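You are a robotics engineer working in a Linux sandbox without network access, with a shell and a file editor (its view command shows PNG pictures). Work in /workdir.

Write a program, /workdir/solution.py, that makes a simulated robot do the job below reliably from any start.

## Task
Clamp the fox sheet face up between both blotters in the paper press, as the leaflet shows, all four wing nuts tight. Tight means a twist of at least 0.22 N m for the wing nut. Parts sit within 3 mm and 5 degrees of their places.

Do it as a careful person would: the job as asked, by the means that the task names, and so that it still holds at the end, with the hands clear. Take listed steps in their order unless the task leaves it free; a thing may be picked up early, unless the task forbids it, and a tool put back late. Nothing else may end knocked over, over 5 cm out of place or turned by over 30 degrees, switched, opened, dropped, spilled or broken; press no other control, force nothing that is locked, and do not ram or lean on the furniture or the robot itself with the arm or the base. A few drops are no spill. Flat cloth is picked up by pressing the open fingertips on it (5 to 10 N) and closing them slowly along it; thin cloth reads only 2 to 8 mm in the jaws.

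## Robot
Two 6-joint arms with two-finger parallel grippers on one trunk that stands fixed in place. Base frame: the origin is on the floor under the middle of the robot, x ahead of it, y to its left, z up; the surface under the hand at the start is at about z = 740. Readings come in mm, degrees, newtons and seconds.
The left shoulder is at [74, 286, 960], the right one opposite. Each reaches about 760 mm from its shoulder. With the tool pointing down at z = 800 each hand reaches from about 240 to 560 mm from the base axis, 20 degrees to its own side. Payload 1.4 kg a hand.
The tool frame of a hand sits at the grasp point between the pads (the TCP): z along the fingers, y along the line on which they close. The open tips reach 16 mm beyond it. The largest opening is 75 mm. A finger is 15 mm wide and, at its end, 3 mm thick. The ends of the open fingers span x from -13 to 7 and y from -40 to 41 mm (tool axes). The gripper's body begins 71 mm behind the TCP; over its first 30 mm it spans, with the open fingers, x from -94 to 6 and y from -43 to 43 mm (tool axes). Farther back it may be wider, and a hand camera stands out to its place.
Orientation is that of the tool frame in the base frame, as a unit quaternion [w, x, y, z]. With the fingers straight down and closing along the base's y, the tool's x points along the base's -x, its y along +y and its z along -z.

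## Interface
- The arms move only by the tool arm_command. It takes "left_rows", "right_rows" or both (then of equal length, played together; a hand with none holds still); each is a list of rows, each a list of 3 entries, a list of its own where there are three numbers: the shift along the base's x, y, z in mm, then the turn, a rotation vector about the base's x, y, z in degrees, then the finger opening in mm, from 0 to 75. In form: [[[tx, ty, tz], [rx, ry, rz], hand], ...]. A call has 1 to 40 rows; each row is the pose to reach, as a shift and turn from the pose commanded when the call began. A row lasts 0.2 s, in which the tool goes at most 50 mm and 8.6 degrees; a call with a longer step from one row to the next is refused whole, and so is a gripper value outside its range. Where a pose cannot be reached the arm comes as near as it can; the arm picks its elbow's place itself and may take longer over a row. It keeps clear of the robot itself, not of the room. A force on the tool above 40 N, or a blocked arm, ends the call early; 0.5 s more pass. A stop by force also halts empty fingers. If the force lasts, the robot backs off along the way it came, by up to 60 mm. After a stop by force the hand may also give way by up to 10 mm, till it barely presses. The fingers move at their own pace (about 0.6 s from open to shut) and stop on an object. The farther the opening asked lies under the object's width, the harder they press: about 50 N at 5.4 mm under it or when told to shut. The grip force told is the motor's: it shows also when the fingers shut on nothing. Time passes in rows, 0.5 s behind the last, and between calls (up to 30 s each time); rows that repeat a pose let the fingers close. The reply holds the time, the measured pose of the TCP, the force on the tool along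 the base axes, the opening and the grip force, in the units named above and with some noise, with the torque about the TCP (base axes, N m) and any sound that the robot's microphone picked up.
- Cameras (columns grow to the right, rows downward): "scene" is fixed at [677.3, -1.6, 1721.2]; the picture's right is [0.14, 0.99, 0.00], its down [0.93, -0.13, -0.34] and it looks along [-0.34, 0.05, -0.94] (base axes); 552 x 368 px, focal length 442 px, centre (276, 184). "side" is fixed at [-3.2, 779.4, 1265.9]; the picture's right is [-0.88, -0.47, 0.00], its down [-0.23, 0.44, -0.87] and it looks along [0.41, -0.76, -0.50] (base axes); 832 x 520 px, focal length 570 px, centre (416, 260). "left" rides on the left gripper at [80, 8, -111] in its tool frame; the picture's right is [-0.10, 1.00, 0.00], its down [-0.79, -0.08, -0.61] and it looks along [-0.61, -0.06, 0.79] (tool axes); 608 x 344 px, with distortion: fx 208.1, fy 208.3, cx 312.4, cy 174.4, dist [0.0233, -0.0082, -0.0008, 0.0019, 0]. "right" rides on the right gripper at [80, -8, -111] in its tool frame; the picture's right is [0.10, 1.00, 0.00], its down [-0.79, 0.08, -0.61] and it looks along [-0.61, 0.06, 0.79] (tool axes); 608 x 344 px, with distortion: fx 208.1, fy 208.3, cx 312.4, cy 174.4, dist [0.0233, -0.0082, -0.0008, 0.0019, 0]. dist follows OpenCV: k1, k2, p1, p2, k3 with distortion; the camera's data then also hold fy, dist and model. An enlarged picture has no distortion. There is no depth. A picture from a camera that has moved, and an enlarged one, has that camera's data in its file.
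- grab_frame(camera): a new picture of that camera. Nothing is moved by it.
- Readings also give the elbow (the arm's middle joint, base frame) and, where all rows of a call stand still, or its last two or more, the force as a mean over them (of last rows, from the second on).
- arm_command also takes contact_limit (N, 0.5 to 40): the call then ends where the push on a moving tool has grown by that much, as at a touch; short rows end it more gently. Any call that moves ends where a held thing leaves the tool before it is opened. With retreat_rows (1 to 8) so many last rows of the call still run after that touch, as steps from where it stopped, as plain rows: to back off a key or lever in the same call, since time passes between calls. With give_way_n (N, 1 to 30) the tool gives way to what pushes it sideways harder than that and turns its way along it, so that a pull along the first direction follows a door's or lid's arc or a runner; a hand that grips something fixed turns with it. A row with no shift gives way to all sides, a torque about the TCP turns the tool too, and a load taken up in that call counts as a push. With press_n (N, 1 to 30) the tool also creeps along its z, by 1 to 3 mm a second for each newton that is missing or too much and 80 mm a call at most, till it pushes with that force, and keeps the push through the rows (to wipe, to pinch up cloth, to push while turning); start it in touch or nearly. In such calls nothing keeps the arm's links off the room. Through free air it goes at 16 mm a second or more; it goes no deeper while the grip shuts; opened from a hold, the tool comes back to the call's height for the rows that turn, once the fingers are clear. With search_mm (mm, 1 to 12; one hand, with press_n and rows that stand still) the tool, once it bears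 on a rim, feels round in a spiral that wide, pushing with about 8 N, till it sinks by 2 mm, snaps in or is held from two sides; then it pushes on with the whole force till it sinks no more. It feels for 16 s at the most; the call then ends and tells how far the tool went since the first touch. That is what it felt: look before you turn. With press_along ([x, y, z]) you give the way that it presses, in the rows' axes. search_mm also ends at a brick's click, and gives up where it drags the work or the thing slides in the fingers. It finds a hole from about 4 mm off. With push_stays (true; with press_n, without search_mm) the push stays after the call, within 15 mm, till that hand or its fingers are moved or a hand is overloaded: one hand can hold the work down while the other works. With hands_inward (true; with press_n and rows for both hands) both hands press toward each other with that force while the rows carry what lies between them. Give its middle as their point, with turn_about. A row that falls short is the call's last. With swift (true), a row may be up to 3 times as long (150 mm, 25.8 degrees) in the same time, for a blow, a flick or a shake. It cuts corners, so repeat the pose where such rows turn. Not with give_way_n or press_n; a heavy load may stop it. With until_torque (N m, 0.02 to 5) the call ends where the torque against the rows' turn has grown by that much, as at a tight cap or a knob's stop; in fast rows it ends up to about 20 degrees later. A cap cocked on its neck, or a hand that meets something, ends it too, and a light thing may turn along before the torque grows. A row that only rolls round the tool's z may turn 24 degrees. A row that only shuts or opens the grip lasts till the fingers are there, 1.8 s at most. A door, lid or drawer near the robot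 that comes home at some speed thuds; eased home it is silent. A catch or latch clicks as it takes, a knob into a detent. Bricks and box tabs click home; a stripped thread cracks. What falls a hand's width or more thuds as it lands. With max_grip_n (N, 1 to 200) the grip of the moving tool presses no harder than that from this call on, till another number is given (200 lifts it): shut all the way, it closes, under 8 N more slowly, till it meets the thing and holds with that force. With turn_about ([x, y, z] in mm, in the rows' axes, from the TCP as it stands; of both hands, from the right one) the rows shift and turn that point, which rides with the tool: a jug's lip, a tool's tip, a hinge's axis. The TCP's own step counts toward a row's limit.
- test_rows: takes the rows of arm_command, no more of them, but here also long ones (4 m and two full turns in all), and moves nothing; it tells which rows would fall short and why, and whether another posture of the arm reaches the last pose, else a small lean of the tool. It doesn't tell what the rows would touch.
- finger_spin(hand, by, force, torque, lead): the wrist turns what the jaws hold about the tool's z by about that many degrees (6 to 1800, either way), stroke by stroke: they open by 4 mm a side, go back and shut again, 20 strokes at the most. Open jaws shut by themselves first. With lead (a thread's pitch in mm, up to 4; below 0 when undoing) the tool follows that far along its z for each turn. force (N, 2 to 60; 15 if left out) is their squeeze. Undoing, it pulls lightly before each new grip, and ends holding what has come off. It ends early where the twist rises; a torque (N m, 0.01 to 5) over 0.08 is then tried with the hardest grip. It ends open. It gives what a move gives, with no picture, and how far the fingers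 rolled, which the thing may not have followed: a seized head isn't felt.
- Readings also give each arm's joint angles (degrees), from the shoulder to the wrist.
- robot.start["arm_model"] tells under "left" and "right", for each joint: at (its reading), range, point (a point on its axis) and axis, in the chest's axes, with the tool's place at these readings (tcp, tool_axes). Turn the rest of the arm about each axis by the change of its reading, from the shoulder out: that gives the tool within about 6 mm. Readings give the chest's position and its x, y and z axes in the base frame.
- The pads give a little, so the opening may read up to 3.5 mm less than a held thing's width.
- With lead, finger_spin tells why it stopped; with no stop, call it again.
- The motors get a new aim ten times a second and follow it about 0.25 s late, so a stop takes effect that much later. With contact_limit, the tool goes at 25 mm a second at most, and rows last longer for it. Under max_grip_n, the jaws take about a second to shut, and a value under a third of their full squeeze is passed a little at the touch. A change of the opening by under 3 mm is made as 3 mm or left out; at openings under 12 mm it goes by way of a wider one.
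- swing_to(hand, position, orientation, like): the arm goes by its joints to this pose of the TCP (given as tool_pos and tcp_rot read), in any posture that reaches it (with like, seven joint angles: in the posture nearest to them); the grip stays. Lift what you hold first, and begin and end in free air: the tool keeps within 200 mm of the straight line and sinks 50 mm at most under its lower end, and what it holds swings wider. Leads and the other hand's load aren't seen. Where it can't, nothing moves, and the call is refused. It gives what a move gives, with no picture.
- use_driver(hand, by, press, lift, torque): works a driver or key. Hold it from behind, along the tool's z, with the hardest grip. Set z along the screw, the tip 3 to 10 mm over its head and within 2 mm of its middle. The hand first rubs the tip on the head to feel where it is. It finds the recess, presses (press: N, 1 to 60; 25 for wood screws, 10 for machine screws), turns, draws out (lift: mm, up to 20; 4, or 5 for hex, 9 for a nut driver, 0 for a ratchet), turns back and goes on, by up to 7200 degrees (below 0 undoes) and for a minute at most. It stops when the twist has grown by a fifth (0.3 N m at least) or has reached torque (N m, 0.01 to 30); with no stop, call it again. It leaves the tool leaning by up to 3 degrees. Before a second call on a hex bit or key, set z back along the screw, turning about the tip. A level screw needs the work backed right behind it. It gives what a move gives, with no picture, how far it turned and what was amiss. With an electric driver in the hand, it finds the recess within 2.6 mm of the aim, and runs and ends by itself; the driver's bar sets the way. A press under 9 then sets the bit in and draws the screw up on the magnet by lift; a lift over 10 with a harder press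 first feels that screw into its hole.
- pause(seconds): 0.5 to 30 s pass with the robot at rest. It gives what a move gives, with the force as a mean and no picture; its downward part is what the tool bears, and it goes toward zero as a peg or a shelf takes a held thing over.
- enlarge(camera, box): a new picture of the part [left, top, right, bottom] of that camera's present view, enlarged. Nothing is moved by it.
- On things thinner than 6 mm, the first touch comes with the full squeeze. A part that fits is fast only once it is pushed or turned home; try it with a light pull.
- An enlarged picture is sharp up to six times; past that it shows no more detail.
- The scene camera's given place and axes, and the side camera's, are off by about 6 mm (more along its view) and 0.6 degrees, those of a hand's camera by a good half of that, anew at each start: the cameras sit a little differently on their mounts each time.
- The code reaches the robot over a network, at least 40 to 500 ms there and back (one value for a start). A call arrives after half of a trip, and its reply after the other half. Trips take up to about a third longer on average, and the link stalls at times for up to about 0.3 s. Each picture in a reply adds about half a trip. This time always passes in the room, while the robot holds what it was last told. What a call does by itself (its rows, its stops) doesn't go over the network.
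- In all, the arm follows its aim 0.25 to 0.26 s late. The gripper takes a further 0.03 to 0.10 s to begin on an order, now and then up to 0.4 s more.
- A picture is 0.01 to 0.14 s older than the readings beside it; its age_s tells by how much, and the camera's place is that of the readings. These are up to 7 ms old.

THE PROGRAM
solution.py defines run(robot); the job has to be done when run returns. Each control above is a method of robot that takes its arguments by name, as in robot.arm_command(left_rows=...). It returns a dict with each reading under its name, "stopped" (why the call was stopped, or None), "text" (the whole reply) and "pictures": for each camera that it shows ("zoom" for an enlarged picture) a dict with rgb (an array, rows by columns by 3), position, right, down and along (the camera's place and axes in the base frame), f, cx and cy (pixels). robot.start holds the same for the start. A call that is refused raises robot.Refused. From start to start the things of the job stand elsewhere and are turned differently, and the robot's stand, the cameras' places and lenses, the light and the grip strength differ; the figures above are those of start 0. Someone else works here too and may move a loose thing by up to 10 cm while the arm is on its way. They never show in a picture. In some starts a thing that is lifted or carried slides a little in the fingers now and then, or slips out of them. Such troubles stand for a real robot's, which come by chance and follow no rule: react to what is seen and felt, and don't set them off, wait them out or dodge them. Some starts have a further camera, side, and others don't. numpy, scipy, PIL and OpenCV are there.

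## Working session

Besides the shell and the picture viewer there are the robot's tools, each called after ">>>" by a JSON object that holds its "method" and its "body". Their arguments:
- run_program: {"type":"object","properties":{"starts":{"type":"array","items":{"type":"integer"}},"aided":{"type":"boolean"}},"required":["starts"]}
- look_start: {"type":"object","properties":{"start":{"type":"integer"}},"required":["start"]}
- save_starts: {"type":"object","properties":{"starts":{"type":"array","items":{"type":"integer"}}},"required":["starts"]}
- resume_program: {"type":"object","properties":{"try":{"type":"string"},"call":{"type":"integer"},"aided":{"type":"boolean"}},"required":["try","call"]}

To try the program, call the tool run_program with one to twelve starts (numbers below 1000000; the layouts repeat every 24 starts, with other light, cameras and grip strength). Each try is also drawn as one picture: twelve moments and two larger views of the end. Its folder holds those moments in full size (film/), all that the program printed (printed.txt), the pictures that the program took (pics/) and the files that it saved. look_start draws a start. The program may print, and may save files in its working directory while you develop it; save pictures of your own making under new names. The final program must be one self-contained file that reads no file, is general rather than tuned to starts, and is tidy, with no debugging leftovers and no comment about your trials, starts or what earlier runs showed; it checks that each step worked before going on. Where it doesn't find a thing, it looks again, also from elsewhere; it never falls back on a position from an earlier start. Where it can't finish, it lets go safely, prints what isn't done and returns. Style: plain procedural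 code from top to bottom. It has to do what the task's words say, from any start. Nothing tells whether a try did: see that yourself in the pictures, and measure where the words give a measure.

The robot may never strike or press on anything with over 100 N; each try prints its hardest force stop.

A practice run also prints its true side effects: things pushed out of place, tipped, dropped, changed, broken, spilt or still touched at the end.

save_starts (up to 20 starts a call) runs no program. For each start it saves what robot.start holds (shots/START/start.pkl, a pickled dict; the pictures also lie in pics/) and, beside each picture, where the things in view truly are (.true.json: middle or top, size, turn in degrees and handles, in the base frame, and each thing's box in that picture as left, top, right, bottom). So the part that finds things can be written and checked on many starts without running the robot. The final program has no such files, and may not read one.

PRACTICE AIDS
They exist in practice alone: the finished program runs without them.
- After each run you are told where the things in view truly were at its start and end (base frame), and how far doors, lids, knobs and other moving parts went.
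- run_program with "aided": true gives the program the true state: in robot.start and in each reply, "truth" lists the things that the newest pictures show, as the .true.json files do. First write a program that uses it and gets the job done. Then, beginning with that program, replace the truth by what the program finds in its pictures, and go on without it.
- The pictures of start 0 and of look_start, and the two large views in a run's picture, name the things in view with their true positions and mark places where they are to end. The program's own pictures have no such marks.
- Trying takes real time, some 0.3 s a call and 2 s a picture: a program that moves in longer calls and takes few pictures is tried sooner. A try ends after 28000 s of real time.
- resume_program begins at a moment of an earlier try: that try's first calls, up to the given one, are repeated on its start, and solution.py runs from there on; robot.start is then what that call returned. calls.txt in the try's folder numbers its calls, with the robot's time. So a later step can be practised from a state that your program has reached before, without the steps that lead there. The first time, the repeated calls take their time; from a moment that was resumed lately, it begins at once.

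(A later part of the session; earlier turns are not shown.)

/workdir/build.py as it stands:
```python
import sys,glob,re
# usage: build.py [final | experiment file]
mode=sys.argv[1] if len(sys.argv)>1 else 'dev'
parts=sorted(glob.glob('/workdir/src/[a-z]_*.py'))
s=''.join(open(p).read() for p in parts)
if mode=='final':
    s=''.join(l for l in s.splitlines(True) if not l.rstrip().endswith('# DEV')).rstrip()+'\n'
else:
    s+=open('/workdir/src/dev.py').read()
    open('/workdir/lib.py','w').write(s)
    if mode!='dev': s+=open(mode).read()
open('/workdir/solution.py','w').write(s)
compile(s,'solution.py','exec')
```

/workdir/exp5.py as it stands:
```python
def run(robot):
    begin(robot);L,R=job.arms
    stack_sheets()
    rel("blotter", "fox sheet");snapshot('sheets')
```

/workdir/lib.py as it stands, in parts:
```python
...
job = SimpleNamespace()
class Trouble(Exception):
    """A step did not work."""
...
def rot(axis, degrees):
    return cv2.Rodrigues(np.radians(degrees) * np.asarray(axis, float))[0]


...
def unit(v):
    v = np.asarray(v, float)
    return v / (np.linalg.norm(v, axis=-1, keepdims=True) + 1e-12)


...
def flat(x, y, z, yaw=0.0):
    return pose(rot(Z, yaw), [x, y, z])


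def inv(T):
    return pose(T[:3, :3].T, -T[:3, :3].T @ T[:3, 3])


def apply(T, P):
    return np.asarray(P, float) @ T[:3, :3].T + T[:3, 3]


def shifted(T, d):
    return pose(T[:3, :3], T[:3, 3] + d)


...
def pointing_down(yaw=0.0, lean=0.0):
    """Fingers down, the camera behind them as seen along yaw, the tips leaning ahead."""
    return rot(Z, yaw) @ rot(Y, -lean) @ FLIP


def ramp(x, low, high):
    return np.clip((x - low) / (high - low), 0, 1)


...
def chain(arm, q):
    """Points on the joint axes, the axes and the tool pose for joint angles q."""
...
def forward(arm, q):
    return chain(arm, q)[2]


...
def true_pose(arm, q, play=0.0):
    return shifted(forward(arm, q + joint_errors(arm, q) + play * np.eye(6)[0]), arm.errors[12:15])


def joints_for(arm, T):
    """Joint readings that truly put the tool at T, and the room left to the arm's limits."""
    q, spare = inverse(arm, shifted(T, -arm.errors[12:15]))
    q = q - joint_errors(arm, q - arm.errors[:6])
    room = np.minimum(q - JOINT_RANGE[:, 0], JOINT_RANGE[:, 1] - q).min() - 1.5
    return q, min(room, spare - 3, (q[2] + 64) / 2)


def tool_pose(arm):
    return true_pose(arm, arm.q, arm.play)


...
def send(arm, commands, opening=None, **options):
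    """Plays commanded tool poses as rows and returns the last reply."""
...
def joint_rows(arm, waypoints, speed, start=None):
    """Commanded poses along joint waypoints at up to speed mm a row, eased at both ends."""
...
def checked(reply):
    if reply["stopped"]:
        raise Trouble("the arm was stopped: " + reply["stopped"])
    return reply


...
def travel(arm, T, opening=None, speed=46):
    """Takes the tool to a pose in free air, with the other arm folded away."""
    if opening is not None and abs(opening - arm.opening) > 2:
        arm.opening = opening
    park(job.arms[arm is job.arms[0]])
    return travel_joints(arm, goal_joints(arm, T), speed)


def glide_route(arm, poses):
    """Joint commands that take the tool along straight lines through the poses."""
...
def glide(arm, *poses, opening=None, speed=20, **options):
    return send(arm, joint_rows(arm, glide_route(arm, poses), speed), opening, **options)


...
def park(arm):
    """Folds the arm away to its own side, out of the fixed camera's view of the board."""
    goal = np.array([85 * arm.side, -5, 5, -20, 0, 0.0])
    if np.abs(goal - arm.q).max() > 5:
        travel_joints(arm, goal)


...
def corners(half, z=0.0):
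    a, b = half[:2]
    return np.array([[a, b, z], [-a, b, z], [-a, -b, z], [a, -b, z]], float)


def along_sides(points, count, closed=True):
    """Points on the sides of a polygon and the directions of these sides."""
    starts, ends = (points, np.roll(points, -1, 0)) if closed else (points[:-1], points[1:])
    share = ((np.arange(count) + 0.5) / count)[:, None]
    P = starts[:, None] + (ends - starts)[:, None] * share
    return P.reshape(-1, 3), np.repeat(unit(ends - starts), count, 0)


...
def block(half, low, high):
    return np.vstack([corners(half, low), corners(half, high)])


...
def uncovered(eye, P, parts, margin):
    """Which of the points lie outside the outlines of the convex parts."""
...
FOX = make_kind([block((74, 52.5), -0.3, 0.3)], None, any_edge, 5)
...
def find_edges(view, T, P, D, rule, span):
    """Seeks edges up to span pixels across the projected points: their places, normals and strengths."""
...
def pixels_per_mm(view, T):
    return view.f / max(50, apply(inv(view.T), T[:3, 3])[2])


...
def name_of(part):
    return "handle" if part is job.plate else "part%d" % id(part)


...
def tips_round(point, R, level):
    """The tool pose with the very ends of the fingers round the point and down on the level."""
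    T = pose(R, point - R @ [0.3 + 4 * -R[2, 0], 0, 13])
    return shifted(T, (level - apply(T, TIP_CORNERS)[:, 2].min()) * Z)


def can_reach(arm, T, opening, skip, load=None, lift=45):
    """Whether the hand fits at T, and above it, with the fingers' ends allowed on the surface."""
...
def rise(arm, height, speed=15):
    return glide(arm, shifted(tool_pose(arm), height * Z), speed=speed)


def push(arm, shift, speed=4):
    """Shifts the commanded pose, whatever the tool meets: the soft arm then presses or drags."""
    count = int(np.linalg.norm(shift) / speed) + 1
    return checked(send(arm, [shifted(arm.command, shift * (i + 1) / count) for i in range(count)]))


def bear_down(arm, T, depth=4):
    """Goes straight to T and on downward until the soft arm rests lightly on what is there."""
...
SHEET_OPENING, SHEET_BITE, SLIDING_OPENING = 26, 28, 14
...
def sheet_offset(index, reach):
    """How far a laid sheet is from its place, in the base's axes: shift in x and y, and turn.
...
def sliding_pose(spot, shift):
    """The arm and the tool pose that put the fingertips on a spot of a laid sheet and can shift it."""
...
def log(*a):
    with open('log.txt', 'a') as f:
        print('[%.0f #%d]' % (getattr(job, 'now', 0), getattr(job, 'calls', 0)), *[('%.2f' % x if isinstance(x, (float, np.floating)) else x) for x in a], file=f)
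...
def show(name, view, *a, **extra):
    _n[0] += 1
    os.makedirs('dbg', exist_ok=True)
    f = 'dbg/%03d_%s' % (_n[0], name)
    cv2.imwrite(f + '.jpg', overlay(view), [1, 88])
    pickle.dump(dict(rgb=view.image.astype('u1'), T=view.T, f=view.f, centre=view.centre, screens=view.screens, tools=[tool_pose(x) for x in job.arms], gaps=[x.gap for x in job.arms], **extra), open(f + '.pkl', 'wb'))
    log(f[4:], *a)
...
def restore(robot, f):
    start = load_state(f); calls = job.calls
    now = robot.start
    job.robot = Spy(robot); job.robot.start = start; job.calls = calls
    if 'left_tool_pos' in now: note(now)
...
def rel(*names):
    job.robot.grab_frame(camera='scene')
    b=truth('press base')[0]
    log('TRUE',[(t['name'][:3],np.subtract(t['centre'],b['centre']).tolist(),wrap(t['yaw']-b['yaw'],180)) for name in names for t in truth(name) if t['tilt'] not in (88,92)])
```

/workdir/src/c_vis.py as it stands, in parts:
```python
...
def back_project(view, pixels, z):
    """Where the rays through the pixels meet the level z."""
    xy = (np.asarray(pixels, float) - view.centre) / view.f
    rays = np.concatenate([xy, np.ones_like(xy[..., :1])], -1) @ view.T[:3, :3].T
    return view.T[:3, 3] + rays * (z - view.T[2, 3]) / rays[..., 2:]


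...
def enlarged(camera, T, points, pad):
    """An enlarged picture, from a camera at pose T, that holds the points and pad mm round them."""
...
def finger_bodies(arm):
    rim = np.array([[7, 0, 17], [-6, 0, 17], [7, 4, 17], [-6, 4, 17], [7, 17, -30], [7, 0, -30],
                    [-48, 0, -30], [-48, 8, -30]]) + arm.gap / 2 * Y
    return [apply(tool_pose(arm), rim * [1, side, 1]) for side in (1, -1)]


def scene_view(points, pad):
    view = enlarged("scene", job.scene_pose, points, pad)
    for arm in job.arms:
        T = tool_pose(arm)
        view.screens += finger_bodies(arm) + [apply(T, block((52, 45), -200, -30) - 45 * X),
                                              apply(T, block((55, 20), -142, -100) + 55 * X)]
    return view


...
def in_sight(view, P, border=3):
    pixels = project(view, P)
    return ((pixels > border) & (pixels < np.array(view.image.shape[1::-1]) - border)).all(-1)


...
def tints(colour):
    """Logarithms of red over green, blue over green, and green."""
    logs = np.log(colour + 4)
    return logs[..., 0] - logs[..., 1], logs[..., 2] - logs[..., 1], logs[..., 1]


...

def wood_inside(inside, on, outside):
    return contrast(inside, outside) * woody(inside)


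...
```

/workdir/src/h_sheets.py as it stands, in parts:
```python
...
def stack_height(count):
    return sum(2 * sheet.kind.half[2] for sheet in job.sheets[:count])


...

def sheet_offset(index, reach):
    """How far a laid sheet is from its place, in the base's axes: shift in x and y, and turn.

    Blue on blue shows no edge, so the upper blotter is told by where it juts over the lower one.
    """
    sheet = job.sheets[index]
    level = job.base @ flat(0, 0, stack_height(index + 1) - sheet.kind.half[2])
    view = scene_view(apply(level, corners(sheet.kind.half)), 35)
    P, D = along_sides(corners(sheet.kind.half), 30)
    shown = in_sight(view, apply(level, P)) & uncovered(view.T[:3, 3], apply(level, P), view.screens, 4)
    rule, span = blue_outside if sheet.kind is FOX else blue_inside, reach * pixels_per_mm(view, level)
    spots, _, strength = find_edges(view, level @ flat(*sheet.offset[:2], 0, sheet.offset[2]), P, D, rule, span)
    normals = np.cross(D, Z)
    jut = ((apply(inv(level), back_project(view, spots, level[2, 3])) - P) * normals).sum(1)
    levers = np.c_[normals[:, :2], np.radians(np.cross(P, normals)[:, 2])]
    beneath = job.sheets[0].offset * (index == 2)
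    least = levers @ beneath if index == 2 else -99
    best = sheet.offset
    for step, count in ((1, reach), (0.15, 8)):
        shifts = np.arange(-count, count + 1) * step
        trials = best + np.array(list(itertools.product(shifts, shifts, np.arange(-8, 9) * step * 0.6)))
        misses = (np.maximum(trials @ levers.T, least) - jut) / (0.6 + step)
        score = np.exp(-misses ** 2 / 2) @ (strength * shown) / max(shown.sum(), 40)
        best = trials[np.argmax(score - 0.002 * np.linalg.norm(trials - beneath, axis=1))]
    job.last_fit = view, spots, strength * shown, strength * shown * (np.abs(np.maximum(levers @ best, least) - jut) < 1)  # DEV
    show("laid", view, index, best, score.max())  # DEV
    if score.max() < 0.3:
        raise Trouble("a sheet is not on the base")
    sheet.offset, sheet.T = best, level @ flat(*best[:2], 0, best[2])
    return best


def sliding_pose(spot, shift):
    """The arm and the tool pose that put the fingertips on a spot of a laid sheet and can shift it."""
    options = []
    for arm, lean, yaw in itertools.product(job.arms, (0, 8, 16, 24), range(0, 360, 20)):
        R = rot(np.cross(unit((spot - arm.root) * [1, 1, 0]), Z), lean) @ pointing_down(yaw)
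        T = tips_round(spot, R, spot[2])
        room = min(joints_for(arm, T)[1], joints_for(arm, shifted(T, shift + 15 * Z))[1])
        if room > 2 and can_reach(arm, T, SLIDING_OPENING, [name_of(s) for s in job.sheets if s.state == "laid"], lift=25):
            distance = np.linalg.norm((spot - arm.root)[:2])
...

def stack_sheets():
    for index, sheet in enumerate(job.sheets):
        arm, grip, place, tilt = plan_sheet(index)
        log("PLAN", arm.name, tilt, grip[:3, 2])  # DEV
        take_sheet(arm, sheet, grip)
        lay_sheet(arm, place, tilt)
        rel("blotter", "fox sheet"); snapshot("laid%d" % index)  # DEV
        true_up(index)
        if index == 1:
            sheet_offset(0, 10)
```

```bash
cd /workdir && for d in runs/025*; do echo "== $d"; sed -n '/snapshot cal/,$p' $d/log.txt | grep 'PLAN\|TRUE\|stroke\|slide with\|snapshot laid' | sed -e 's/^\[[0-9]* //' -e "s/'//g" -e 's/\.0\([],)]\)/\1/g' | cut -c1-130; done
```

```text
== runs/025_start0
#49] PLAN right 60 [-0.21 -0.98  0.  ]
#67] TRUE [(blo, [-2, 17, -5], 0), (blo, [-20, -245, 39], 35)]
#67] snapshot laid0
#68] slide with left [ 0.  0. -1.] [0.77 0.64 0.  ]
#75] stroke [  0.85 -16.85] [0. 0.] miss [ 1.13 12.87] 0.06
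#77] stroke [ -1.13 -12.87] [0.56 3.  ] miss [1.11 9.74] 0.15
#79] stroke [-1.11 -9.74] [1.12 3.  ] miss [1.41 7.02] 0.24
#81] stroke [-1.41 -7.02] [1.82 3.  ] miss [1.3  4.96] 0.15
#83] stroke [-1.3  -4.96] [2.47 3.  ] miss [1.4  4.78] 0.15
#85] stroke [-1.4  -4.78] [3. 3.] miss [1.3  4.54] 0.15
#87] stroke [-1.3  -4.54] [3. 3.] miss [1.25 3.42] 0.30
#89] stroke [-1.25 -3.42] [3. 3.] miss [1.23 3.16] 0.27
#92] TRUE [(blo, [1, 3, -5], 0), (blo, [-20, -245, 39], 35)]
#93] slide with left [ 0.  0. -1.] [0.77 0.64 0.  ]
#100] stroke [-1.13 -3.31] [0. 0.] miss [1.26 3.2 ] 0.36
#102] stroke [-1.26 -3.2 ] [0.63 1.6 ] miss [1.18 3.15] 0.36
#104] stroke [-1.18 -3.15] [1.22 3.  ] miss [1.29 3.03] 0.36
#106] stroke [-1.29 -3.03] [1.87 3.  ] miss [1.2  2.81] 0.27
#108] stroke [-1.2  -2.81] [2.46 3.  ] miss [1.3  2.71] 0.27
#110] stroke [-1.3  -2.71] [3. 3.] miss [1.25 2.35] 0.18
#112] stroke [-1.25 -2.35] [3. 3.] miss [1.22 2.18] 0.18
#114] stroke [-1.22 -2.18] [3. 3.] miss [1.21 2.24] 0.18
#117] TRUE [(blo, [0, 2, -5], 0), (blo, [-20, -245, 39], 33)]
#118] slide with left [ 0.  0. -1.] [0.77 0.64 0.  ]
#125] stroke [-1.26 -2.24] [0. 0.] miss [1.33 2.27] 0.18
#127] stroke [-1.33 -2.27] [0.67 1.13] miss [1.22 2.13] 0.18
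#129] stroke [-1.22 -2.13] [1.27 2.2 ] miss [1.31 2.22] 0.18
#131] stroke [-1.31 -2.22] [1.93 3.  ] miss [1.35 2.26] 0.18
#133] stroke [-1.35 -2.26] [2.6 3. ] miss [1.23 1.98] 0.09
#135] stroke [-1.23 -1.98] [3. 3.] miss [1.31 1.99] 0.09
#137] stroke [-1.31 -1.99] [3. 3.] miss [1.26 1.99] 0.09
#139] stroke [-1.26 -1.99] [3. 3.] miss [1.23 1.85] 0.09
#142] TRUE [(blo, [0, 2, -5], 0), (blo, [-20, -245, 39], 36)]
#143] PLAN right 36 [-0.21 -0.98  0.  ]
#162] TRUE [(blo, [0, 2, -5], 0), (blo, [-20, -244, 39], 24), (fox, [-2, 0, -4], 0)]
#162] snapshot laid1
#163] slide with left [ 0.  0. -1.] [0.77 0.64 0.  ]
#170] stroke [ 2.15 -0.55] [0. 0.] miss [-1.93  0.43] -0.51
#172] stroke [ 1.93 -0.43] [-0.96  0.21] miss [-1.26 -0.09] -0.51
#174] stroke [1.26 0.09] [-1.59  0.17] miss [-0.63 -0.49] -0.51
#177] TRUE [(blo, [0, 2, -5], 0), (blo, [-20, -244, 39], 24), (fox, [0, -1, -4], 0)]
#179] PLAN right 36 [-0.21 -0.98  0.  ]
#196] TRUE [(blo, [0, 2, -5], 0), (blo, [-2, -3, -2], 0), (fox, [0, -1, -4], 0)]
#196] snapshot laid2
#197] slide with left [ 0.  0. -1.] [0.77 0.64 0.  ]
#204] stroke [-2.   2.7] [0. 0.] miss [ 2.15 -2.5 ] 0.00
#206] stroke [-2.15  2.5 ] [ 1.07 -1.25] miss [ 2.08 -2.55] 0.09
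#208] stroke [-2.08  2.55] [ 2.11 -2.52] miss [ 2.04 -1.97] -0.09
#210] stroke [-2.04  1.97] [ 3. -3.] miss [ 1.87 -1.29] 0.18
#212] stroke [-1.87  1.29] [ 3. -3.] miss [ 1.68 -0.49] 0.66
#214] stroke [-1.68  0.49] [ 3. -3.] miss [1.69 0.9 ] 0.15
#216] stroke [-1.69 -0.9 ] [ 3.   -2.55] miss [1.7  1.15] 0.15
#218] stroke [-1.7  -1.15] [ 3.   -1.97] miss [1.55 1.43] 0.15
#221] TRUE [(blo, [0, 2, -5], 0), (blo, [-7, 1, -2], 0), (fox, [0, -1, -4], 0)]
#222] slide with left [ 0.  0. -1.] [0.77 0.64 0.  ]
#229] stroke [-1.15 -1.43] [0. 0.] miss [1.57 1.41] 0.15
#231] stroke [-1.57 -1.41] [0.79 0.71] miss [1.64 1.26] 0.06
#233] stroke [-1.64 -1.26] [1.61 1.33] miss [1.67 1.18] 0.15
#235] stroke [-1.67 -1.18] [2.44 1.92] miss [1.68 1.29] 0.06
#237] stroke [-1.68 -1.29] [3.   2.57] miss [1.69 0.79] 0.15
#239] stroke [-1.69 -0.79] [3.   2.97] miss [1.7  0.85] 0.15
#241] stroke [-1.7  -0.85] [3. 3.] miss [1.7  0.57] 0.15
#243] stroke [-1.7  -0.57] [3. 3.] miss [ 1.55 -0.71] 0.06
#246] TRUE [(blo, [0, 2, -5], 0), (blo, [-9, -1, -2], 0), (fox, [0, -1, -4], 0)]
#247] slide with left [ 0.  0. -1.] [0.77 0.64 0.  ]
#255] TRUE [(blo, [0, 2, -5], 0), (blo, [-8, -1, -2], 0), (fox, [0, -1, -4], 0)]
== runs/025_start14
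#50] PLAN right 36 [-0.21 -0.98  0.  ]
#71] TRUE [(blo, [0, -3, -5], -2)]
#71] snapshot laid0
#72] slide with left [ 0.  0. -1.] [-0.17 -0.98  0.  ]
#80] stroke [1.  2.7] [0. 0.] miss [-0.8  -3.05] -1.26
#82] stroke [0.8  3.05] [-0.4  -1.53] miss [-0.85 -2.98] -1.26
#84] stroke [0.85 2.98] [-0.82 -3.  ] miss [-0.72 -2.79] -1.17
#86] stroke [0.72 2.79] [-1.19 -3.  ] miss [-0.36 -2.54] -1.17
#88] stroke [0.36 2.54] [-1.37 -3.  ] miss [-0.18 -2.42] -1.26
#90] stroke [0.18 2.42] [-1.46 -3.  ] miss [-0.24 -2.21] -1.17
#92] stroke [0.24 2.21] [-1.58 -3.  ] miss [ 0.18 -1.81] -1.44
#94] stroke [-0.18  1.81] [-1.49 -3.  ] miss [ 0.39 -1.6 ] -1.62
#97] TRUE [(blo, [1, -1, -5], -2)]
#98] PLAN right 36 [-0.21 -0.98  0.  ]
#116] TRUE [(blo, [1, -1, -5], -2), (fox, [-2, 2, -4], -2)]
#116] snapshot laid1
#117] slide with left [ 0.  0. -1.] [-0.17 -0.98  0.  ]
#124] stroke [ 2.75 -2.75] [0. 0.] miss [-1.93  1.93] -1.71
#126] stroke [ 1.93 -1.93] [-0.96  0.96] miss [-0.96  1.11] -1.80
#128] stroke [ 0.96 -1.11] [-1.44  1.52] miss [-0.48  0.86] -1.62
#131] TRUE [(blo, [1, -1, -5], -2), (fox, [0, 1, -4], -2)]
#133] PLAN right 36 [-0.21 -0.98  0.  ]
#153] TRUE [(blo, [1, -1, -5], -2), (blo, [-2, 2, -2], -2), (fox, [0, 1, -4], -2)]
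#153] snapshot laid2
#154] slide with left [ 0.  0. -1.] [-0.17 -0.98  0.  ]
#162] stroke [1.7  0.85] [0. 0.] miss [-1.85 -2.17] -2.13
#164] stroke [1.85 2.17] [-0.93 -1.09] miss [-1.78 -1.24] -1.89
#166] stroke [1.78 1.24] [-1.81 -1.71] miss [-0.89 -1.37] -1.56
#168] stroke [0.89 1.37] [-2.26 -2.39] miss [ 0.26 -0.83] -2.25
#171] TRUE [(blo, [1, -1, -5], -2), (blo, [1, 4, -2], -2), (fox, [0, 1, -4], -2)]
#172] slide with left [ 0.  0. -1.] [-0.17 -0.98  0.  ]
#181] TRUE [(blo, [1, -1, -5], -2), (blo, [1, 4, -2], -2), (fox, [0, 1, -4], -2)]
#182] slide with left [ 0.  0. -1.] [-0.17 -0.98  0.  ]
#190] TRUE [(blo, [1, -1, -5], -2), (blo, [1, 4, -2], -2), (fox, [0, 1, -4], -2)]
== runs/025_start22
#52] PLAN right 36 [-0.21 -0.98  0.  ]
#69] TRUE [(blo, [-3, -2, -5], 1)]
#69] snapshot laid0
#70] slide with left [ 0.  0. -1.] [-1.  0.  0.]
#77] stroke [ 2.45 -3.15] [0. 0.] miss [-2.37  3.12] 0.93
#79] stroke [ 2.37 -3.12] [-1.19  1.56] miss [-2.34  3.11] 0.93
#81] stroke [ 2.34 -3.11] [-2.36  3.  ] miss [-2.32  3.11] 0.93
#83] stroke [ 2.32 -3.11] [-3.  3.] miss [-2.01  2.85] 0.84
#85] stroke [ 2.01 -2.85] [-3.  3.] miss [-1.85  2.73] 0.75
#87] stroke [ 1.85 -2.73] [-3.  3.] miss [-1.78  2.66] 0.75
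#89] stroke [ 1.78 -2.66] [-3.  3.] miss [-1.74  2.48] 0.66
#91] stroke [ 1.74 -2.48] [-3.  3.] miss [-1.87  2.39] 0.57
#94] TRUE [(blo, [-3, -2, -5], 1)]
#95] slide with left [ 0.  0. -1.] [-1.  0.  0.]
#102] stroke [ 1.87 -2.69] [0. 0.] miss [-1.78  2.8 ] 0.90
#104] stroke [ 1.78 -2.8 ] [-0.89  1.4 ] miss [-1.74  2.7 ] 0.90
#106] stroke [ 1.74 -2.7 ] [-1.76  2.75] miss [-1.72  2.65] 0.81
#108] stroke [ 1.72 -2.65] [-2.62  3.  ] miss [-1.71  2.62] 0.81
#110] stroke [ 1.71 -2.62] [-3.  3.] miss [-1.71  2.46] 0.81
#112] stroke [ 1.71 -2.46] [-3.  3.] miss [-1.7   2.53] 0.81
#114] stroke [ 1.7  -2.53] [-3.  3.] miss [-1.7   2.42] 0.81
#116] stroke [ 1.7  -2.42] [-3.  3.] miss [-1.7   2.36] 0.72
#119] TRUE [(blo, [-2, -1, -5], 1)]
#120] slide with left [ 0.  0. -1.] [-1.  0.  0.]
#127] stroke [ 1.7  -2.51] [0. 0.] miss [-1.7  2.4] 0.81
#129] stroke [ 1.7 -2.4] [-0.85  1.2 ] miss [-1.7  2.5] 0.81
#131] stroke [ 1.7 -2.5] [-1.7   2.45] miss [-1.55  2.25] 0.81
#133] stroke [ 1.55 -2.25] [-2.48  3.  ] miss [-1.48  2.13] 0.72
#135] stroke [ 1.48 -2.13] [-3.  3.] miss [-1.44  2.06] 0.72
#137] stroke [ 1.44 -2.06] [-3.  3.] miss [-1.42  2.03] 0.72
#139] stroke [ 1.42 -2.03] [-3.  3.] miss [-1.41  1.72] 0.63
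#141] stroke [ 1.41 -1.72] [-3.  3.] miss [-1.55  1.71] 0.54
#144] TRUE [(blo, [-2, -1, -5], 1)]
#145] PLAN left 36 [-0.59 -0.81  0.  ]
#162] TRUE [(blo, [-2, -1, -5], 1), (fox, [0, 0, -4], 0)]
#162] snapshot laid1
#164] PLAN right 36 [-0.21 -0.98  0.  ]
#184] TRUE [(blo, [-2, -1, -5], 1), (blo, [13, 0, -2], -1), (fox, [0, 0, -4], 0)]
#184] snapshot laid2
#185] slide with left [ 0.  0. -1.] [-1.  0.  0.]
#192] stroke [-0.85 12.85] [0. 0.] miss [-1.43 -7.58] 0.00
#194] stroke [1.43 7.58] [-0.71 -3.  ] miss [ 0.99 -3.79] -0.51
#196] stroke [-0.99  3.79] [-0.22 -3.  ] miss [ 1.04 -1.74] 0.09
#198] stroke [-1.04  1.74] [ 0.3 -3. ] miss [ 0.97 -1.47] 0.06
#200] stroke [-0.97  1.47] [ 0.79 -3.  ] miss [ 0.94 -1.44] 0.06
#202] stroke [-0.94  1.44] [ 1.26 -3.  ] miss [-0.13  0.18] 1.38
#205] TRUE [(blo, [-2, -1, -5], 1), (blo, [1, -1, -2], 0), (fox, [0, 0, -4], 0)]
#207] TRUE [(blo, [-2, -1, -5], 1), (blo, [1, -1, -2], 0), (fox, [0, 0, -4], 0)]
== runs/025_start8
#53] PLAN right 36 [-0.59 -0.81  0.  ]
#73] TRUE [(blo, [2, -2, -5], 2)]
#73] snapshot laid0
#74] slide with left [ 0.  0. -1.] [-0.17 -0.98  0.  ]
#81] stroke [-2.55  2.4 ] [0. 0.] miss [ 2.57 -2.5 ] 1.71
#83] stroke [-2.57  2.5 ] [ 1.29 -1.25] miss [ 2.59 -2.4 ] 1.71
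#85] stroke [-2.59  2.4 ] [ 2.58 -2.45] miss [ 2.44 -2.35] 1.71
#87] stroke [-2.44  2.35] [ 3. -3.] miss [ 2.52 -2.32] 1.71
#89] stroke [-2.52  2.32] [ 3. -3.] miss [ 2.41 -2.16] 1.71
#91] stroke [-2.41  2.16] [ 3. -3.] miss [ 2.36 -2.08] 1.71
#93] stroke [-2.36  2.08] [ 3. -3.] miss [ 2.18 -1.74] 1.62
#95] stroke [-2.18  1.74] [ 3. -3.] miss [ 1.94 -1.72] 1.62
#98] TRUE [(blo, [2, -2, -5], 2)]
#99] slide with left [ 0.  0. -1.] [-0.17 -0.98  0.  ]
#106] stroke [-1.94  1.57] [0. 0.] miss [ 1.97 -1.64] 1.71
#108] stroke [-1.97  1.64] [ 0.98 -0.82] miss [ 1.98 -1.67] 1.71
#110] stroke [-1.98  1.67] [ 1.98 -1.65] miss [ 1.99 -1.68] 1.71
#112] stroke [-1.99  1.68] [ 2.97 -2.49] miss [ 1.85 -1.54] 1.71
#114] stroke [-1.85  1.54] [ 3. -3.] miss [ 1.77 -1.47] 1.71
#116] stroke [-1.77  1.47] [ 3. -3.] miss [ 1.89 -1.44] 1.62
#118] stroke [-1.89  1.44] [ 3. -3.] miss [ 1.79 -1.42] 1.62
#120] stroke [-1.79  1.42] [ 3. -3.] miss [ 1.75 -1.41] 1.53
#123] TRUE [(blo, [1, -1, -5], 2)]
#124] slide with left [ 0.  0. -1.] [-0.17 -0.98  0.  ]
#131] stroke [-1.75  1.26] [0. 0.] miss [ 1.72 -1.18] 1.71
#133] stroke [-1.72  1.18] [ 0.86 -0.59] miss [ 1.71 -1.29] 1.71
#135] stroke [-1.71  1.29] [ 1.72 -1.23] miss [ 1.71 -1.19] 1.71
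#137] stroke [-1.71  1.19] [ 2.57 -1.83] miss [ 1.7  -1.15] 1.71
#139] stroke [-1.7   1.15] [ 3.   -2.41] miss [ 1.55 -1.12] 1.71
#141] stroke [-1.55  1.12] [ 3.   -2.97] miss [ 1.63 -1.11] 1.62
#143] stroke [-1.63  1.11] [ 3. -3.] miss [ 1.51 -1.11] 1.62
#145] stroke [-1.51  1.11] [ 3. -3.] miss [ 1.36 -0.95] 1.68
#148] TRUE [(blo, [1, -1, -5], 2)]
#149] PLAN right 36 [-0.59 -0.81  0.  ]
#168] TRUE [(blo, [1, -1, -5], 2), (fox, [-2, 1, -4], -1)]
#168] snapshot laid1
#169] slide with left [ 0.  0. -1.] [-0.17 -0.98  0.  ]
#176] stroke [ 1.7  -0.45] [0. 0.] miss [-1.4   0.38] -0.69
#178] stroke [ 1.4  -0.38] [-0.7   0.19] miss [-1.15  0.34] -0.69
#181] TRUE [(blo, [1, -1, -5], 2), (fox, [-1, 0, -4], -1)]
#183] PLAN right 36 [-0.59 -0.81  0.  ]
#201] TRUE [(blo, [0, 0, -5], 1), (blo, [0, -1, -2], 1), (fox, [-2, 1, -4], -1)]
#201] snapshot laid2
#202] slide with left [ 0.  0. -1.] [-0.17 -0.98  0.  ]
#209] stroke [0.3 1.7] [0. 0.] miss [-0.3 -1.7] 0.84
#211] stroke [0.3 1.7] [-0.15 -0.85] miss [ 0.  -1.7] 0.84
#213] stroke [-0.   1.7] [-0.15 -1.7 ] miss [ 0.  -1.7] 0.84
#215] stroke [-0.   1.7] [-0.15 -2.55] miss [-0.15 -1.15] 0.93
#218] TRUE [(blo, [0, 0, -5], 1), (blo, [0, -1, -2], 1), (fox, [-2, 1, -4], -1)]
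#220] TRUE [(blo, [0, 0, -5], 1), (blo, [0, -1, -2], 1), (fox, [-2, 1, -4], -1)]
```

```bash
cd /workdir && grep -n '_laid 2' runs/025_start0/log.txt | tail -5 | cut -c1-120; grep '_laid 2' runs/025_start14/log.txt | tail -3 | cut -c1-120; ls runs/025_start0/dbg/*laid.jpg | tail -3; python3 - <<'E'
import glob,pickle,cv2,numpy as np
a=sorted(glob.glob('runs/025_start0/dbg/*laid.pkl'))[-2:]+sorted(glob.glob('runs/025_start14/dbg/*laid.pkl'))[-2:]
ims=[pickle.load(open(f,'rb'))['rgb'][:,:,::-1] for f in a]
print([i.shape for i in ims])
cv2.imwrite('pics/m.png',np.vstack([np.hstack(ims[:2]),np.hstack(ims[2:])]))
E
```

```text
177:[546 #241] 089_laid 2 [1.7  0.57 0.15] 0.86
179:[552 #243] 090_laid 2 [ 1.55 -0.71  0.06] 0.82
182:[560 #247] 091_laid 2 [-8.9  -0.71  0.15] 0.87
185:[575 #252] 092_laid 2 [ 0.3  -0.56 -0.12] 0.34
187:[583 #256] 093_laid 2 [-8.7  -0.71  0.21] 0.88
[328 #182] 060_laid 2 [ 1.11  3.72 -2.19] 0.82
[340 #187] 061_laid 2 [ 0.41 -0.83 -2.22] 0.45
[346 #191] 062_laid 2 [ 1.11  3.62 -2.13] 0.82
runs/025_start0/dbg/091_laid.jpg
runs/025_start0/dbg/092_laid.jpg
runs/025_start0/dbg/093_laid.jpg
[(368, 552, 3), (368, 552, 3), (368, 552, 3), (368, 552, 3)]
```

View /workdir/pics/m.png

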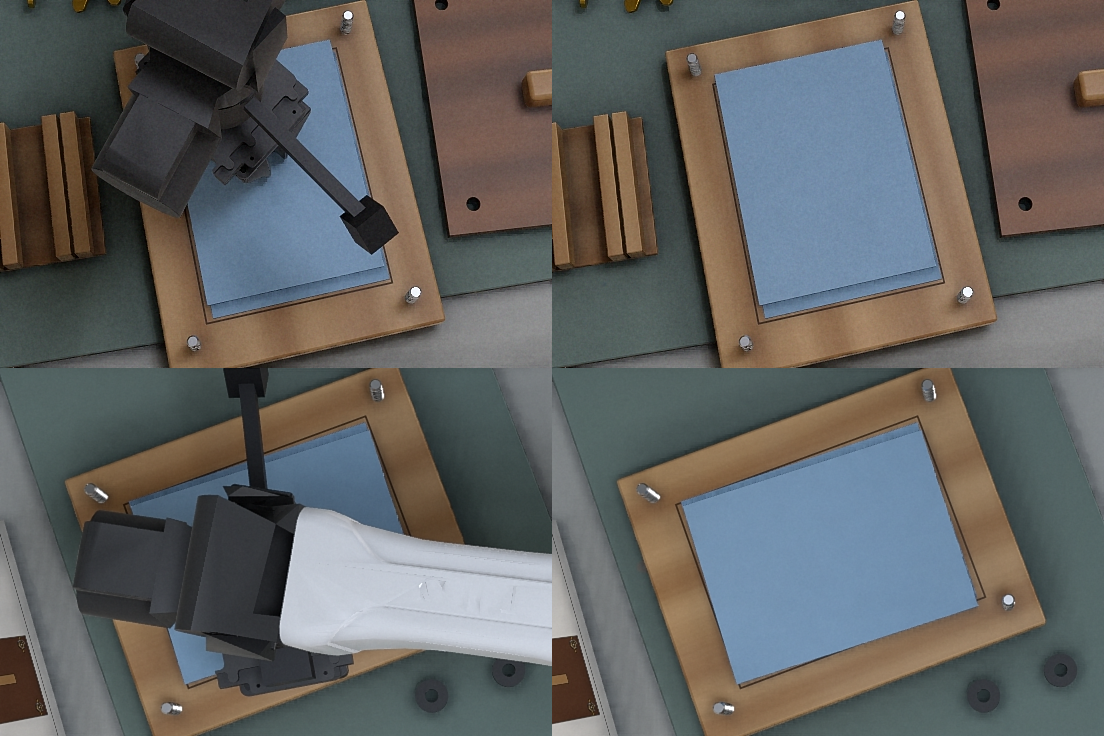

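```bash
cd /workdir && cat > exp6.py <<'E'
def run(robot):
    restore(robot,'/workdir/runs/025_start8/state_laid0.pkl');L,R=job.arms
    index=0
    sheet, axes = job.sheets[index], job.base[:3, :2]
    sheet_offset(0,20)
    arm, T = sliding_pose(apply(sheet.T, 0 * Z) + sheet.kind.half[2] * Z, 0*Z)
    travel(arm, shifted(T, 18 * Z), SLIDING_OPENING)
    bear_down(arm, T, 2)
    T[2, 3] = tool_pose(arm)[2, 3]
    checked(rise(arm, 9, 3))
    off=sheet_offset(0,8)[:2]
    for depth,lift in ((4,1),(9,3),(9,1),(16,3),(16,1)):
      for d in ([8,0],[-8,0],[0,8],[0,-8]):
        stroke=axes@d
        down = shifted(T, (tool_pose(arm)[:3, 3] - T[:3, 3]) * [1, 1, 0] - depth * Z)
        r=glide_route(arm,[down]);n0=len(r)
        r=glide_route(arm,[down,shifted(down,stroke)]);n1=len(r)
        r=glide_route(arm,[down,shifted(down,stroke),shifted(down, stroke + (depth + 9) * Z)])
        p0=tool_pose(arm)[:3,3]
        send(arm,joint_rows(arm,r[:n0],4));p1=tool_pose(arm)[:3,3];f1=arm.force
        send(arm,joint_rows(arm,r[n0:n1],4));p2=tool_pose(arm)[:3,3];f2=arm.force
        o2=sheet_offset(0,10)[:2]
        send(arm,joint_rows(arm,r[n1:],lift));p3=tool_pose(arm)[:3,3]
        o3=sheet_offset(0,10)[:2]
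        A=job.base[:3,:3].T
        rd=lambda v:np.round(v,1).tolist()
        log('S',depth,lift,d,'dn',rd(A@(p1-p0))[:2],rd(p1[2]-T[2,3]),rd(f1[2]),'sh',rd(A@(p2-p1)),rd(f2[2]),'up',rd(A@(p3-p1))[:2],'SHEET',rd(o2-off),rd(o3-off))
        off=o3
E
python3 build.py exp6.py
```

```text
(no output)
```

>>> {"method": "resume_program", "body": {"try": "runs/025_start8", "call": 73, "aided": true}}

```text
start 8: the program ran to its end; ended at 300 s after 106 calls; force stops 0; side effects: none; picture: runs/026_start8/film.png
truly, at the start (base frame, mm): press base middle [558.0, 200.0, 776.0], turned -90.0 degrees; blotter middle [583.0, -58.0, 815.0], turned 90.0 degrees; fox sheet middle [583.0, -11.0, 805.0], turned -90.0 degrees; blotter middle [583.0, -108.0, 815.0], turned 90.0 degrees; press plate middle [573.0, 455.0, 767.0], turned -90.0 degrees; spacer washer middle [413.0, 586.0, 752.0], turned -165.0 degrees; spacer washer middle [395.0, 281.0, 752.0], turned 165.0 degrees; spacer washer middle [489.0, 329.0, 752.0], turned 115.0 degrees; spacer washer middle [382.0, 441.0, 752.0], turned 9.0 degrees; wing nut middle [405.0, 55.0, 756.0], turned 138.0 degrees; wing nut middle [412.0, -34.0, 756.0], turned 92.0 degrees; wing nut middle [426.0, -84.0, 758.0], turned -170.0 degrees; wing nut middle [426.0, -146.0, 758.0], turned -155.0 degrees; folded shirt middle [503.0, -544.0, 771.0], turned -89.0 degrees; folded shirt middle [513.0, -540.0, 750.0], turned -91.0 degrees; press drawing board middle [538.0, 200.0, 744.0], turned -90.0 degrees
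truly, at the end (base frame, mm): press base middle [558.0, 200.0, 776.0], turned -90.0 degrees; blotter middle [574.0, 188.0, 771.0], turned -88.0 degrees; fox sheet middle [583.0, -12.0, 805.0], turned -90.0 degrees; blotter middle [583.0, -108.0, 815.0], turned 90.0 degrees; press plate middle [573.0, 455.0, 767.0], turned -90.0 degrees; spacer washer middle [413.0, 586.0, 752.0], turned -165.0 degrees; spacer washer middle [395.0, 281.0, 752.0], turned 165.0 degrees; spacer washer middle [489.0, 329.0, 752.0], turned 115.0 degrees; spacer washer middle [382.0, 440.0, 752.0], turned 9.0 degrees; wing nut middle [407.0, 54.0, 756.0], turned 138.0 degrees; wing nut middle [412.0, -36.0, 756.0], turned 92.0 degrees; wing nut middle [426.0, -84.0, 758.0], turned -170.0 degrees; wing nut middle [426.0, -146.0, 758.0], turned -155.0 degrees; press drawing board middle [538.0, 200.0, 744.0], turned -90.0 degrees; sheet holder middle [583.0, -60.0, 762.0], turned -90.0 degrees; leaflet middle [835.0, 197.0, 873.0], turned -91.0 degrees
```

```bash
cd /workdir && grep -h '] S ' $(ls -d runs/* | tail -1)/log.txt | cut -d' ' -f3-
```

```text
S 4 1 [8, 0] dn [1.3, -0.1] -0.10 4.10 sh [5.6, -0.9, 1.1] 0.40 up [6.8, -1.5] SHEET [2.8, -0.1] [3.4, 0.0]
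S 4 1 [-8, 0] dn [1.1, 0.6] 0.50 4.50 sh [-2.2, 0.3, 0.5] 1.90 up [-7.7, 0.4] SHEET [-0.5, -0.1] [-0.5, -0.3]
S 4 1 [0, 8] dn [-0.6, 0.8] -0.00 2.80 sh [1.5, 5.5, 1.0] 0.00 up [0.2, 5.7] SHEET [0.0, 0.6] [0.0, 0.6]
S 4 1 [0, -8] dn [-0.9, 0.5] 0.00 3.00 sh [1.8, -7.2, 0.5] 0.70 up [1.6, -7.8] SHEET [0.3, -1.3] [0.3, -1.4]
S 9 3 [8, 0] dn [1.1, -0.1] -0.20 4.40 sh [1.8, -1.0, 1.2] 0.90 up [7.3, -1.3] SHEET [0.2, 0.0] [1.0, -0.1]
S 9 3 [-8, 0] dn [0.6, 0.2] 0.70 4.00 sh [-2.0, 0.3, 0.3] 3.10 up [-8.3, 1.2] SHEET [0.2, 0.0] [0.0, 0.0]
S 9 3 [0, 8] dn [0.0, -0.2] -0.10 6.20 sh [0.3, 2.5, 0.9] 1.60 up [-2.0, 5.2] SHEET [0.2, 0.3] [0.2, 0.3]
S 9 3 [0, -8] dn [0.9, 0.3] -0.20 7.60 sh [0.9, -5.1, 0.2] 3.30 up [-1.2, -7.6] SHEET [1.0, -3.3] [1.2, -3.4]
S 9 1 [8, 0] dn [0.4, -0.8] 0.10 7.10 sh [3.4, -0.5, 0.3] 2.10 up [6.8, -0.8] SHEET [2.0, -0.3] [3.7, -0.5]
S 9 1 [-8, 0] dn [0.8, 0.4] -0.00 6.10 sh [-1.4, 0.0, 1.1] 3.10 up [-8.6, 0.5] SHEET [0.0, 0.0] [-0.3, 0.0]
S 9 1 [0, 8] dn [0.5, -0.3] -0.20 5.50 sh [1.2, 5.7, 1.0] 3.00 up [-0.9, 6.1] SHEET [0.6, 1.2] [0.6, 1.2]
S 9 1 [0, -8] dn [1.7, 0.7] -0.30 7.10 sh [0.2, -5.7, 0.3] 2.90 up [-2.8, -7.3] SHEET [0.3, -5.1] [0.5, -5.4]
S 16 3 [8, 0] dn [-0.0, -1.6] -0.60 7.90 sh [1.0, 2.0, 0.1] 5.20 up [9.5, 1.3] SHEET [0.2, 0.0] [0.3, 0.0]
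S 16 3 [-8, 0] dn [-0.6, -0.2] -0.80 7.50 sh [-1.0, -0.0, 1.2] 5.70 up [-6.6, 0.5] SHEET [0.0, 0.0] [0.0, 0.0]
S 16 3 [0, 8] dn [-0.1, 0.7] -0.90 7.80 sh [0.7, 1.5, 1.2] 4.60 up [-0.9, 4.5] SHEET [0.3, 0.2] [0.3, 0.2]
S 16 3 [0, -8] dn [0.2, 0.5] -0.90 8.60 sh [-0.3, -1.7, 0.6] 5.30 up [0.4, -6.7] SHEET [0.0, -0.2] [0.0, -0.2]
S 16 1 [8, 0] dn [-0.4, -0.6] -0.90 6.30 sh [1.9, 0.2, 1.0] 4.00 up [7.1, 0.1] SHEET [0.2, 0.0] [2.6, -0.2]
S 16 1 [-8, 0] dn [0.1, 0.2] -0.60 7.90 sh [-0.8, -0.0, 1.2] 3.50 up [-8.2, 0.2] SHEET [0.0, 0.0] [0.0, 0.0]
S 16 1 [0, 8] dn [0.1, -0.2] -0.70 7.10 sh [0.3, 1.9, 0.9] 2.90 up [1.2, 4.8] SHEET [0.0, 0.0] [0.2, 0.0]
S 16 1 [0, -8] dn [-0.2, 0.5] -0.70 7.20 sh [-0.5, -1.5, -0.0] 5.00 up [1.1, -6.1] SHEET [0.0, 0.0] [0.1, -0.3]
```

```bash
cd /workdir && python3 - <<'E'
p='src/c_vis.py';s=open(p).read()
s=s.replace('''def scene_view(points, pad):
    view = enlarged("scene", job.scene_pose, points, pad)
    for arm in job.arms:
        T = tool_pose(arm)
        view.screens += finger_bodies(arm) + [apply(T, block((52, 45), -200, -30) - 45 * X),
                                              apply(T, block((55, 20), -142, -100) + 55 * X)]
    return view
''','''def arm_bodies(arm, q):
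    """Convex bodies round the gripper, its camera and the forearm."""
    T, joints = true_pose(arm, q), chain(arm, q + arm.errors[:6])[0] + arm.errors[12:15]
    return [apply(T, block((52, 45), -200, -30) - 45 * X), apply(T, block((55, 20), -142, -100) + 55 * X),
            (joints[2:5, None] + 36 * np.vstack([np.eye(3), -np.eye(3)])).reshape(-1, 3)]


def scene_view(points, pad):
    view = enlarged("scene", job.scene_pose, points, pad)
    for arm in job.arms:
        view.screens += finger_bodies(arm) + arm_bodies(arm, arm.q)
    return view
''')
s=s.replace('''def wood_inside(''','''def shaded_outside(inside, on, outside):
    (red, blue, green), (other_red, other_blue, other_green) = tints(inside), tints(outside)
    step = green - np.minimum(other_green, tints(on)[2])
    return step * (1 - ramp(np.abs(blue - red - other_blue + other_red), 0.08, 0.16))


def wood_inside(''')
open(p,'w').write(s)
p='src/h_sheets.py';s=open(p).read()
a=s.index('def sheet_offset');b=s.index('def stack_sheets')
s=s[:a]+'''def sheet_offset(index, reach):
    """How far a laid sheet is from its place, in the base's axes: shift in x and y, and turn.

    The upper blotter shows a clear edge only where it juts over the lower one, elsewhere a faint shade.
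    """
    sheet = job.sheets[index]
    level = job.base @ flat(0, 0, stack_height(index + 1) - sheet.kind.half[2])
    view = scene_view(apply(level, corners(sheet.kind.half)), 35)
    P, D = along_sides(corners(sheet.kind.half), 30)
    normals = np.cross(D, Z)
    levers = np.c_[normals[:, :2], np.radians(np.cross(P, normals)[:, 2])]
    shown = in_sight(view, apply(level, P)) & uncovered(view.T[:3, 3], apply(level, P), view.screens, 4)

    def seen(rule):
        expected, span = level @ flat(*sheet.offset[:2], 0, sheet.offset[2]), reach * pixels_per_mm(view, level)
        spots, _, strength = find_edges(view, expected, P, D, rule, span)
        job.last_fit = view, spots, strength * shown, strength * shown  # DEV
        jut = ((apply(inv(level), back_project(view, spots, level[2, 3])) - P) * normals).sum(1)
        return jut, strength * shown / max(shown.sum(), 40)

    clear_jut, clear = seen(blue_outside if sheet.kind is FOX else blue_inside)
    faint_jut, faint = seen(shaded_outside) if index == 2 else (0, 0 * clear)
    beneath = levers @ job.sheets[0].offset if index == 2 else -99
    best = sheet.offset
    for step, count in ((1, reach), (0.15, 8)):
        shifts = np.arange(-count, count + 1) * step
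        trials = best + np.array(list(itertools.product(shifts, shifts, np.arange(-8, 9) * step * 0.6)))
        juts = trials @ levers.T
        score = (np.exp(-((np.maximum(juts, beneath) - clear_jut) / (0.6 + step)) ** 2 / 2) @ clear
                 + (np.exp(-((juts - faint_jut) / (0.6 + step)) ** 2 / 2) * (juts < beneath - 1)) @ faint / 2)
        best = trials[np.argmax(score - 0.002 * np.linalg.norm(trials - sheet.offset, axis=1))]
    show("laid", view, index, best, score.max(), shown.sum())  # DEV
    if score.max() < 0.3:
        raise Trouble("a sheet is not on the base")
    sheet.offset, sheet.T = best, level @ flat(*best[:2], 0, best[2])
    return best


def sliding_pose(sheet, shift):
    """The arm and the tool pose that put the fingertips on a laid sheet and hide little of its outline."""
    options, skip = [], [name_of(other) for other in job.sheets if other.state == "laid"]
    outline = apply(sheet.T, along_sides(corners(sheet.kind.half), 8)[0])
    spots = apply(sheet.T, corners((50, 30), sheet.kind.half[2]))
    for arm, lean, yaw in itertools.product(job.arms, (0, 8, 16, 24), range(0, 360, 20)):
        spot = min(spots, key=lambda spot: np.linalg.norm(spot - arm.root))
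        R = rot(np.cross(unit((spot - arm.root) * [1, 1, 0]), Z), lean) @ pointing_down(yaw)
        T = tips_round(spot, R, spot[2])
        q, room = joints_for(arm, T)
        room = min(room, joints_for(arm, shifted(T, shift + 20 * unit(shift)))[1])
        if room > 4 and can_reach(arm, T, SLIDING_OPENING, skip, lift=25):
            shown = uncovered(job.scene_pose[:3, 3], outline, arm_bodies(arm, q), 4).reshape(2, 2, -1)
            options.append((min(room, 15) - lean / 3 - 20 * abs(R[2, 1]) + 2 * shown.sum((0, 2)).min()
                            - np.linalg.norm(spot - arm.root) / 20, arm, T))
    if not options:
        raise Trouble("no hand can reach a sheet that is out of place")
    return max(options, key=lambda o: o[0])[1:]


def slide_sheet(index):
    """Presses the fingertips on a laid sheet and draws it toward its place under the fixed camera.

    The soft arm first takes up a lead of some centimetres, which is given back before it lifts off.
    """
    sheet = job.sheets[index]
    way = -unit(sheet.offset[:2])
    ahead, left = job.base[:3, :2] @ way, -sheet.offset[:2] @ way
    arm, T = sliding_pose(sheet, left * ahead)
    log("slide with", arm.name, T[:3, 2], T[:3, 0], sheet.offset)  # DEV
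    travel(arm, shifted(T, 18 * Z), SLIDING_OPENING)
    bear_down(arm, T, 2)
    pressed = shifted(tool_pose(arm), -DEPTH[index] * Z)
    checked(glide(arm, pressed, shifted(pressed, ahead), speed=4))
    trace = []  # DEV
    for _ in range(30):
        before, left = left, -sheet_offset(index, 6)[:2] @ way
        trace.append(round(float(left), 1))  # DEV
        if left < 0.5:
            break
        push(arm, np.clip(0.7 * left, 1 if before - left > 0.3 else 2, 5) * ahead, 1.5)
    log("slid", trace, sheet.offset)  # DEV
    checked(send(arm, [shifted(forward(arm, arm.q), -4 * Z)]))
    checked(rise(arm, 25, 8))
    park(arm)


def true_up(index):
    """Measures a laid sheet and slides it to its place where that is needed."""
    for tolerance in (1.5, 1.5, 1.8, 2, 2.2):
        if np.hypot(*sheet_offset(index, 24)[:2]) < tolerance:
            return
        slide_sheet(index)
        rel("blotter", "fox sheet")  # DEV
    if np.hypot(*sheet_offset(index, 10)[:2]) > 3:
        raise Trouble("a sheet could not be brought to its place")


DEPTH = (10, 7, 7)


'''+s[b:]
open(p,'w').write(s)
E
python3 build.py exp5.py
cat > lg2.sh <<'E'
#!/bin/bash
for d in /workdir/runs/$1*; do echo "== $d"; sed -n "/${3:-.}/,\$p" $d/log.txt | grep "$2" | sed -e 's/^\[[0-9]* //' -e "s/'//g" -e 's/\.0\([],)]\)/\1/g' -e 's/  */ /g' -e 's/, /,/g' | cut -c1-${4:-170}; grep -A40 Traceback $d/printed.txt | tail -1; done
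E
chmod +x lg2.sh
```

```text
(no output)
```

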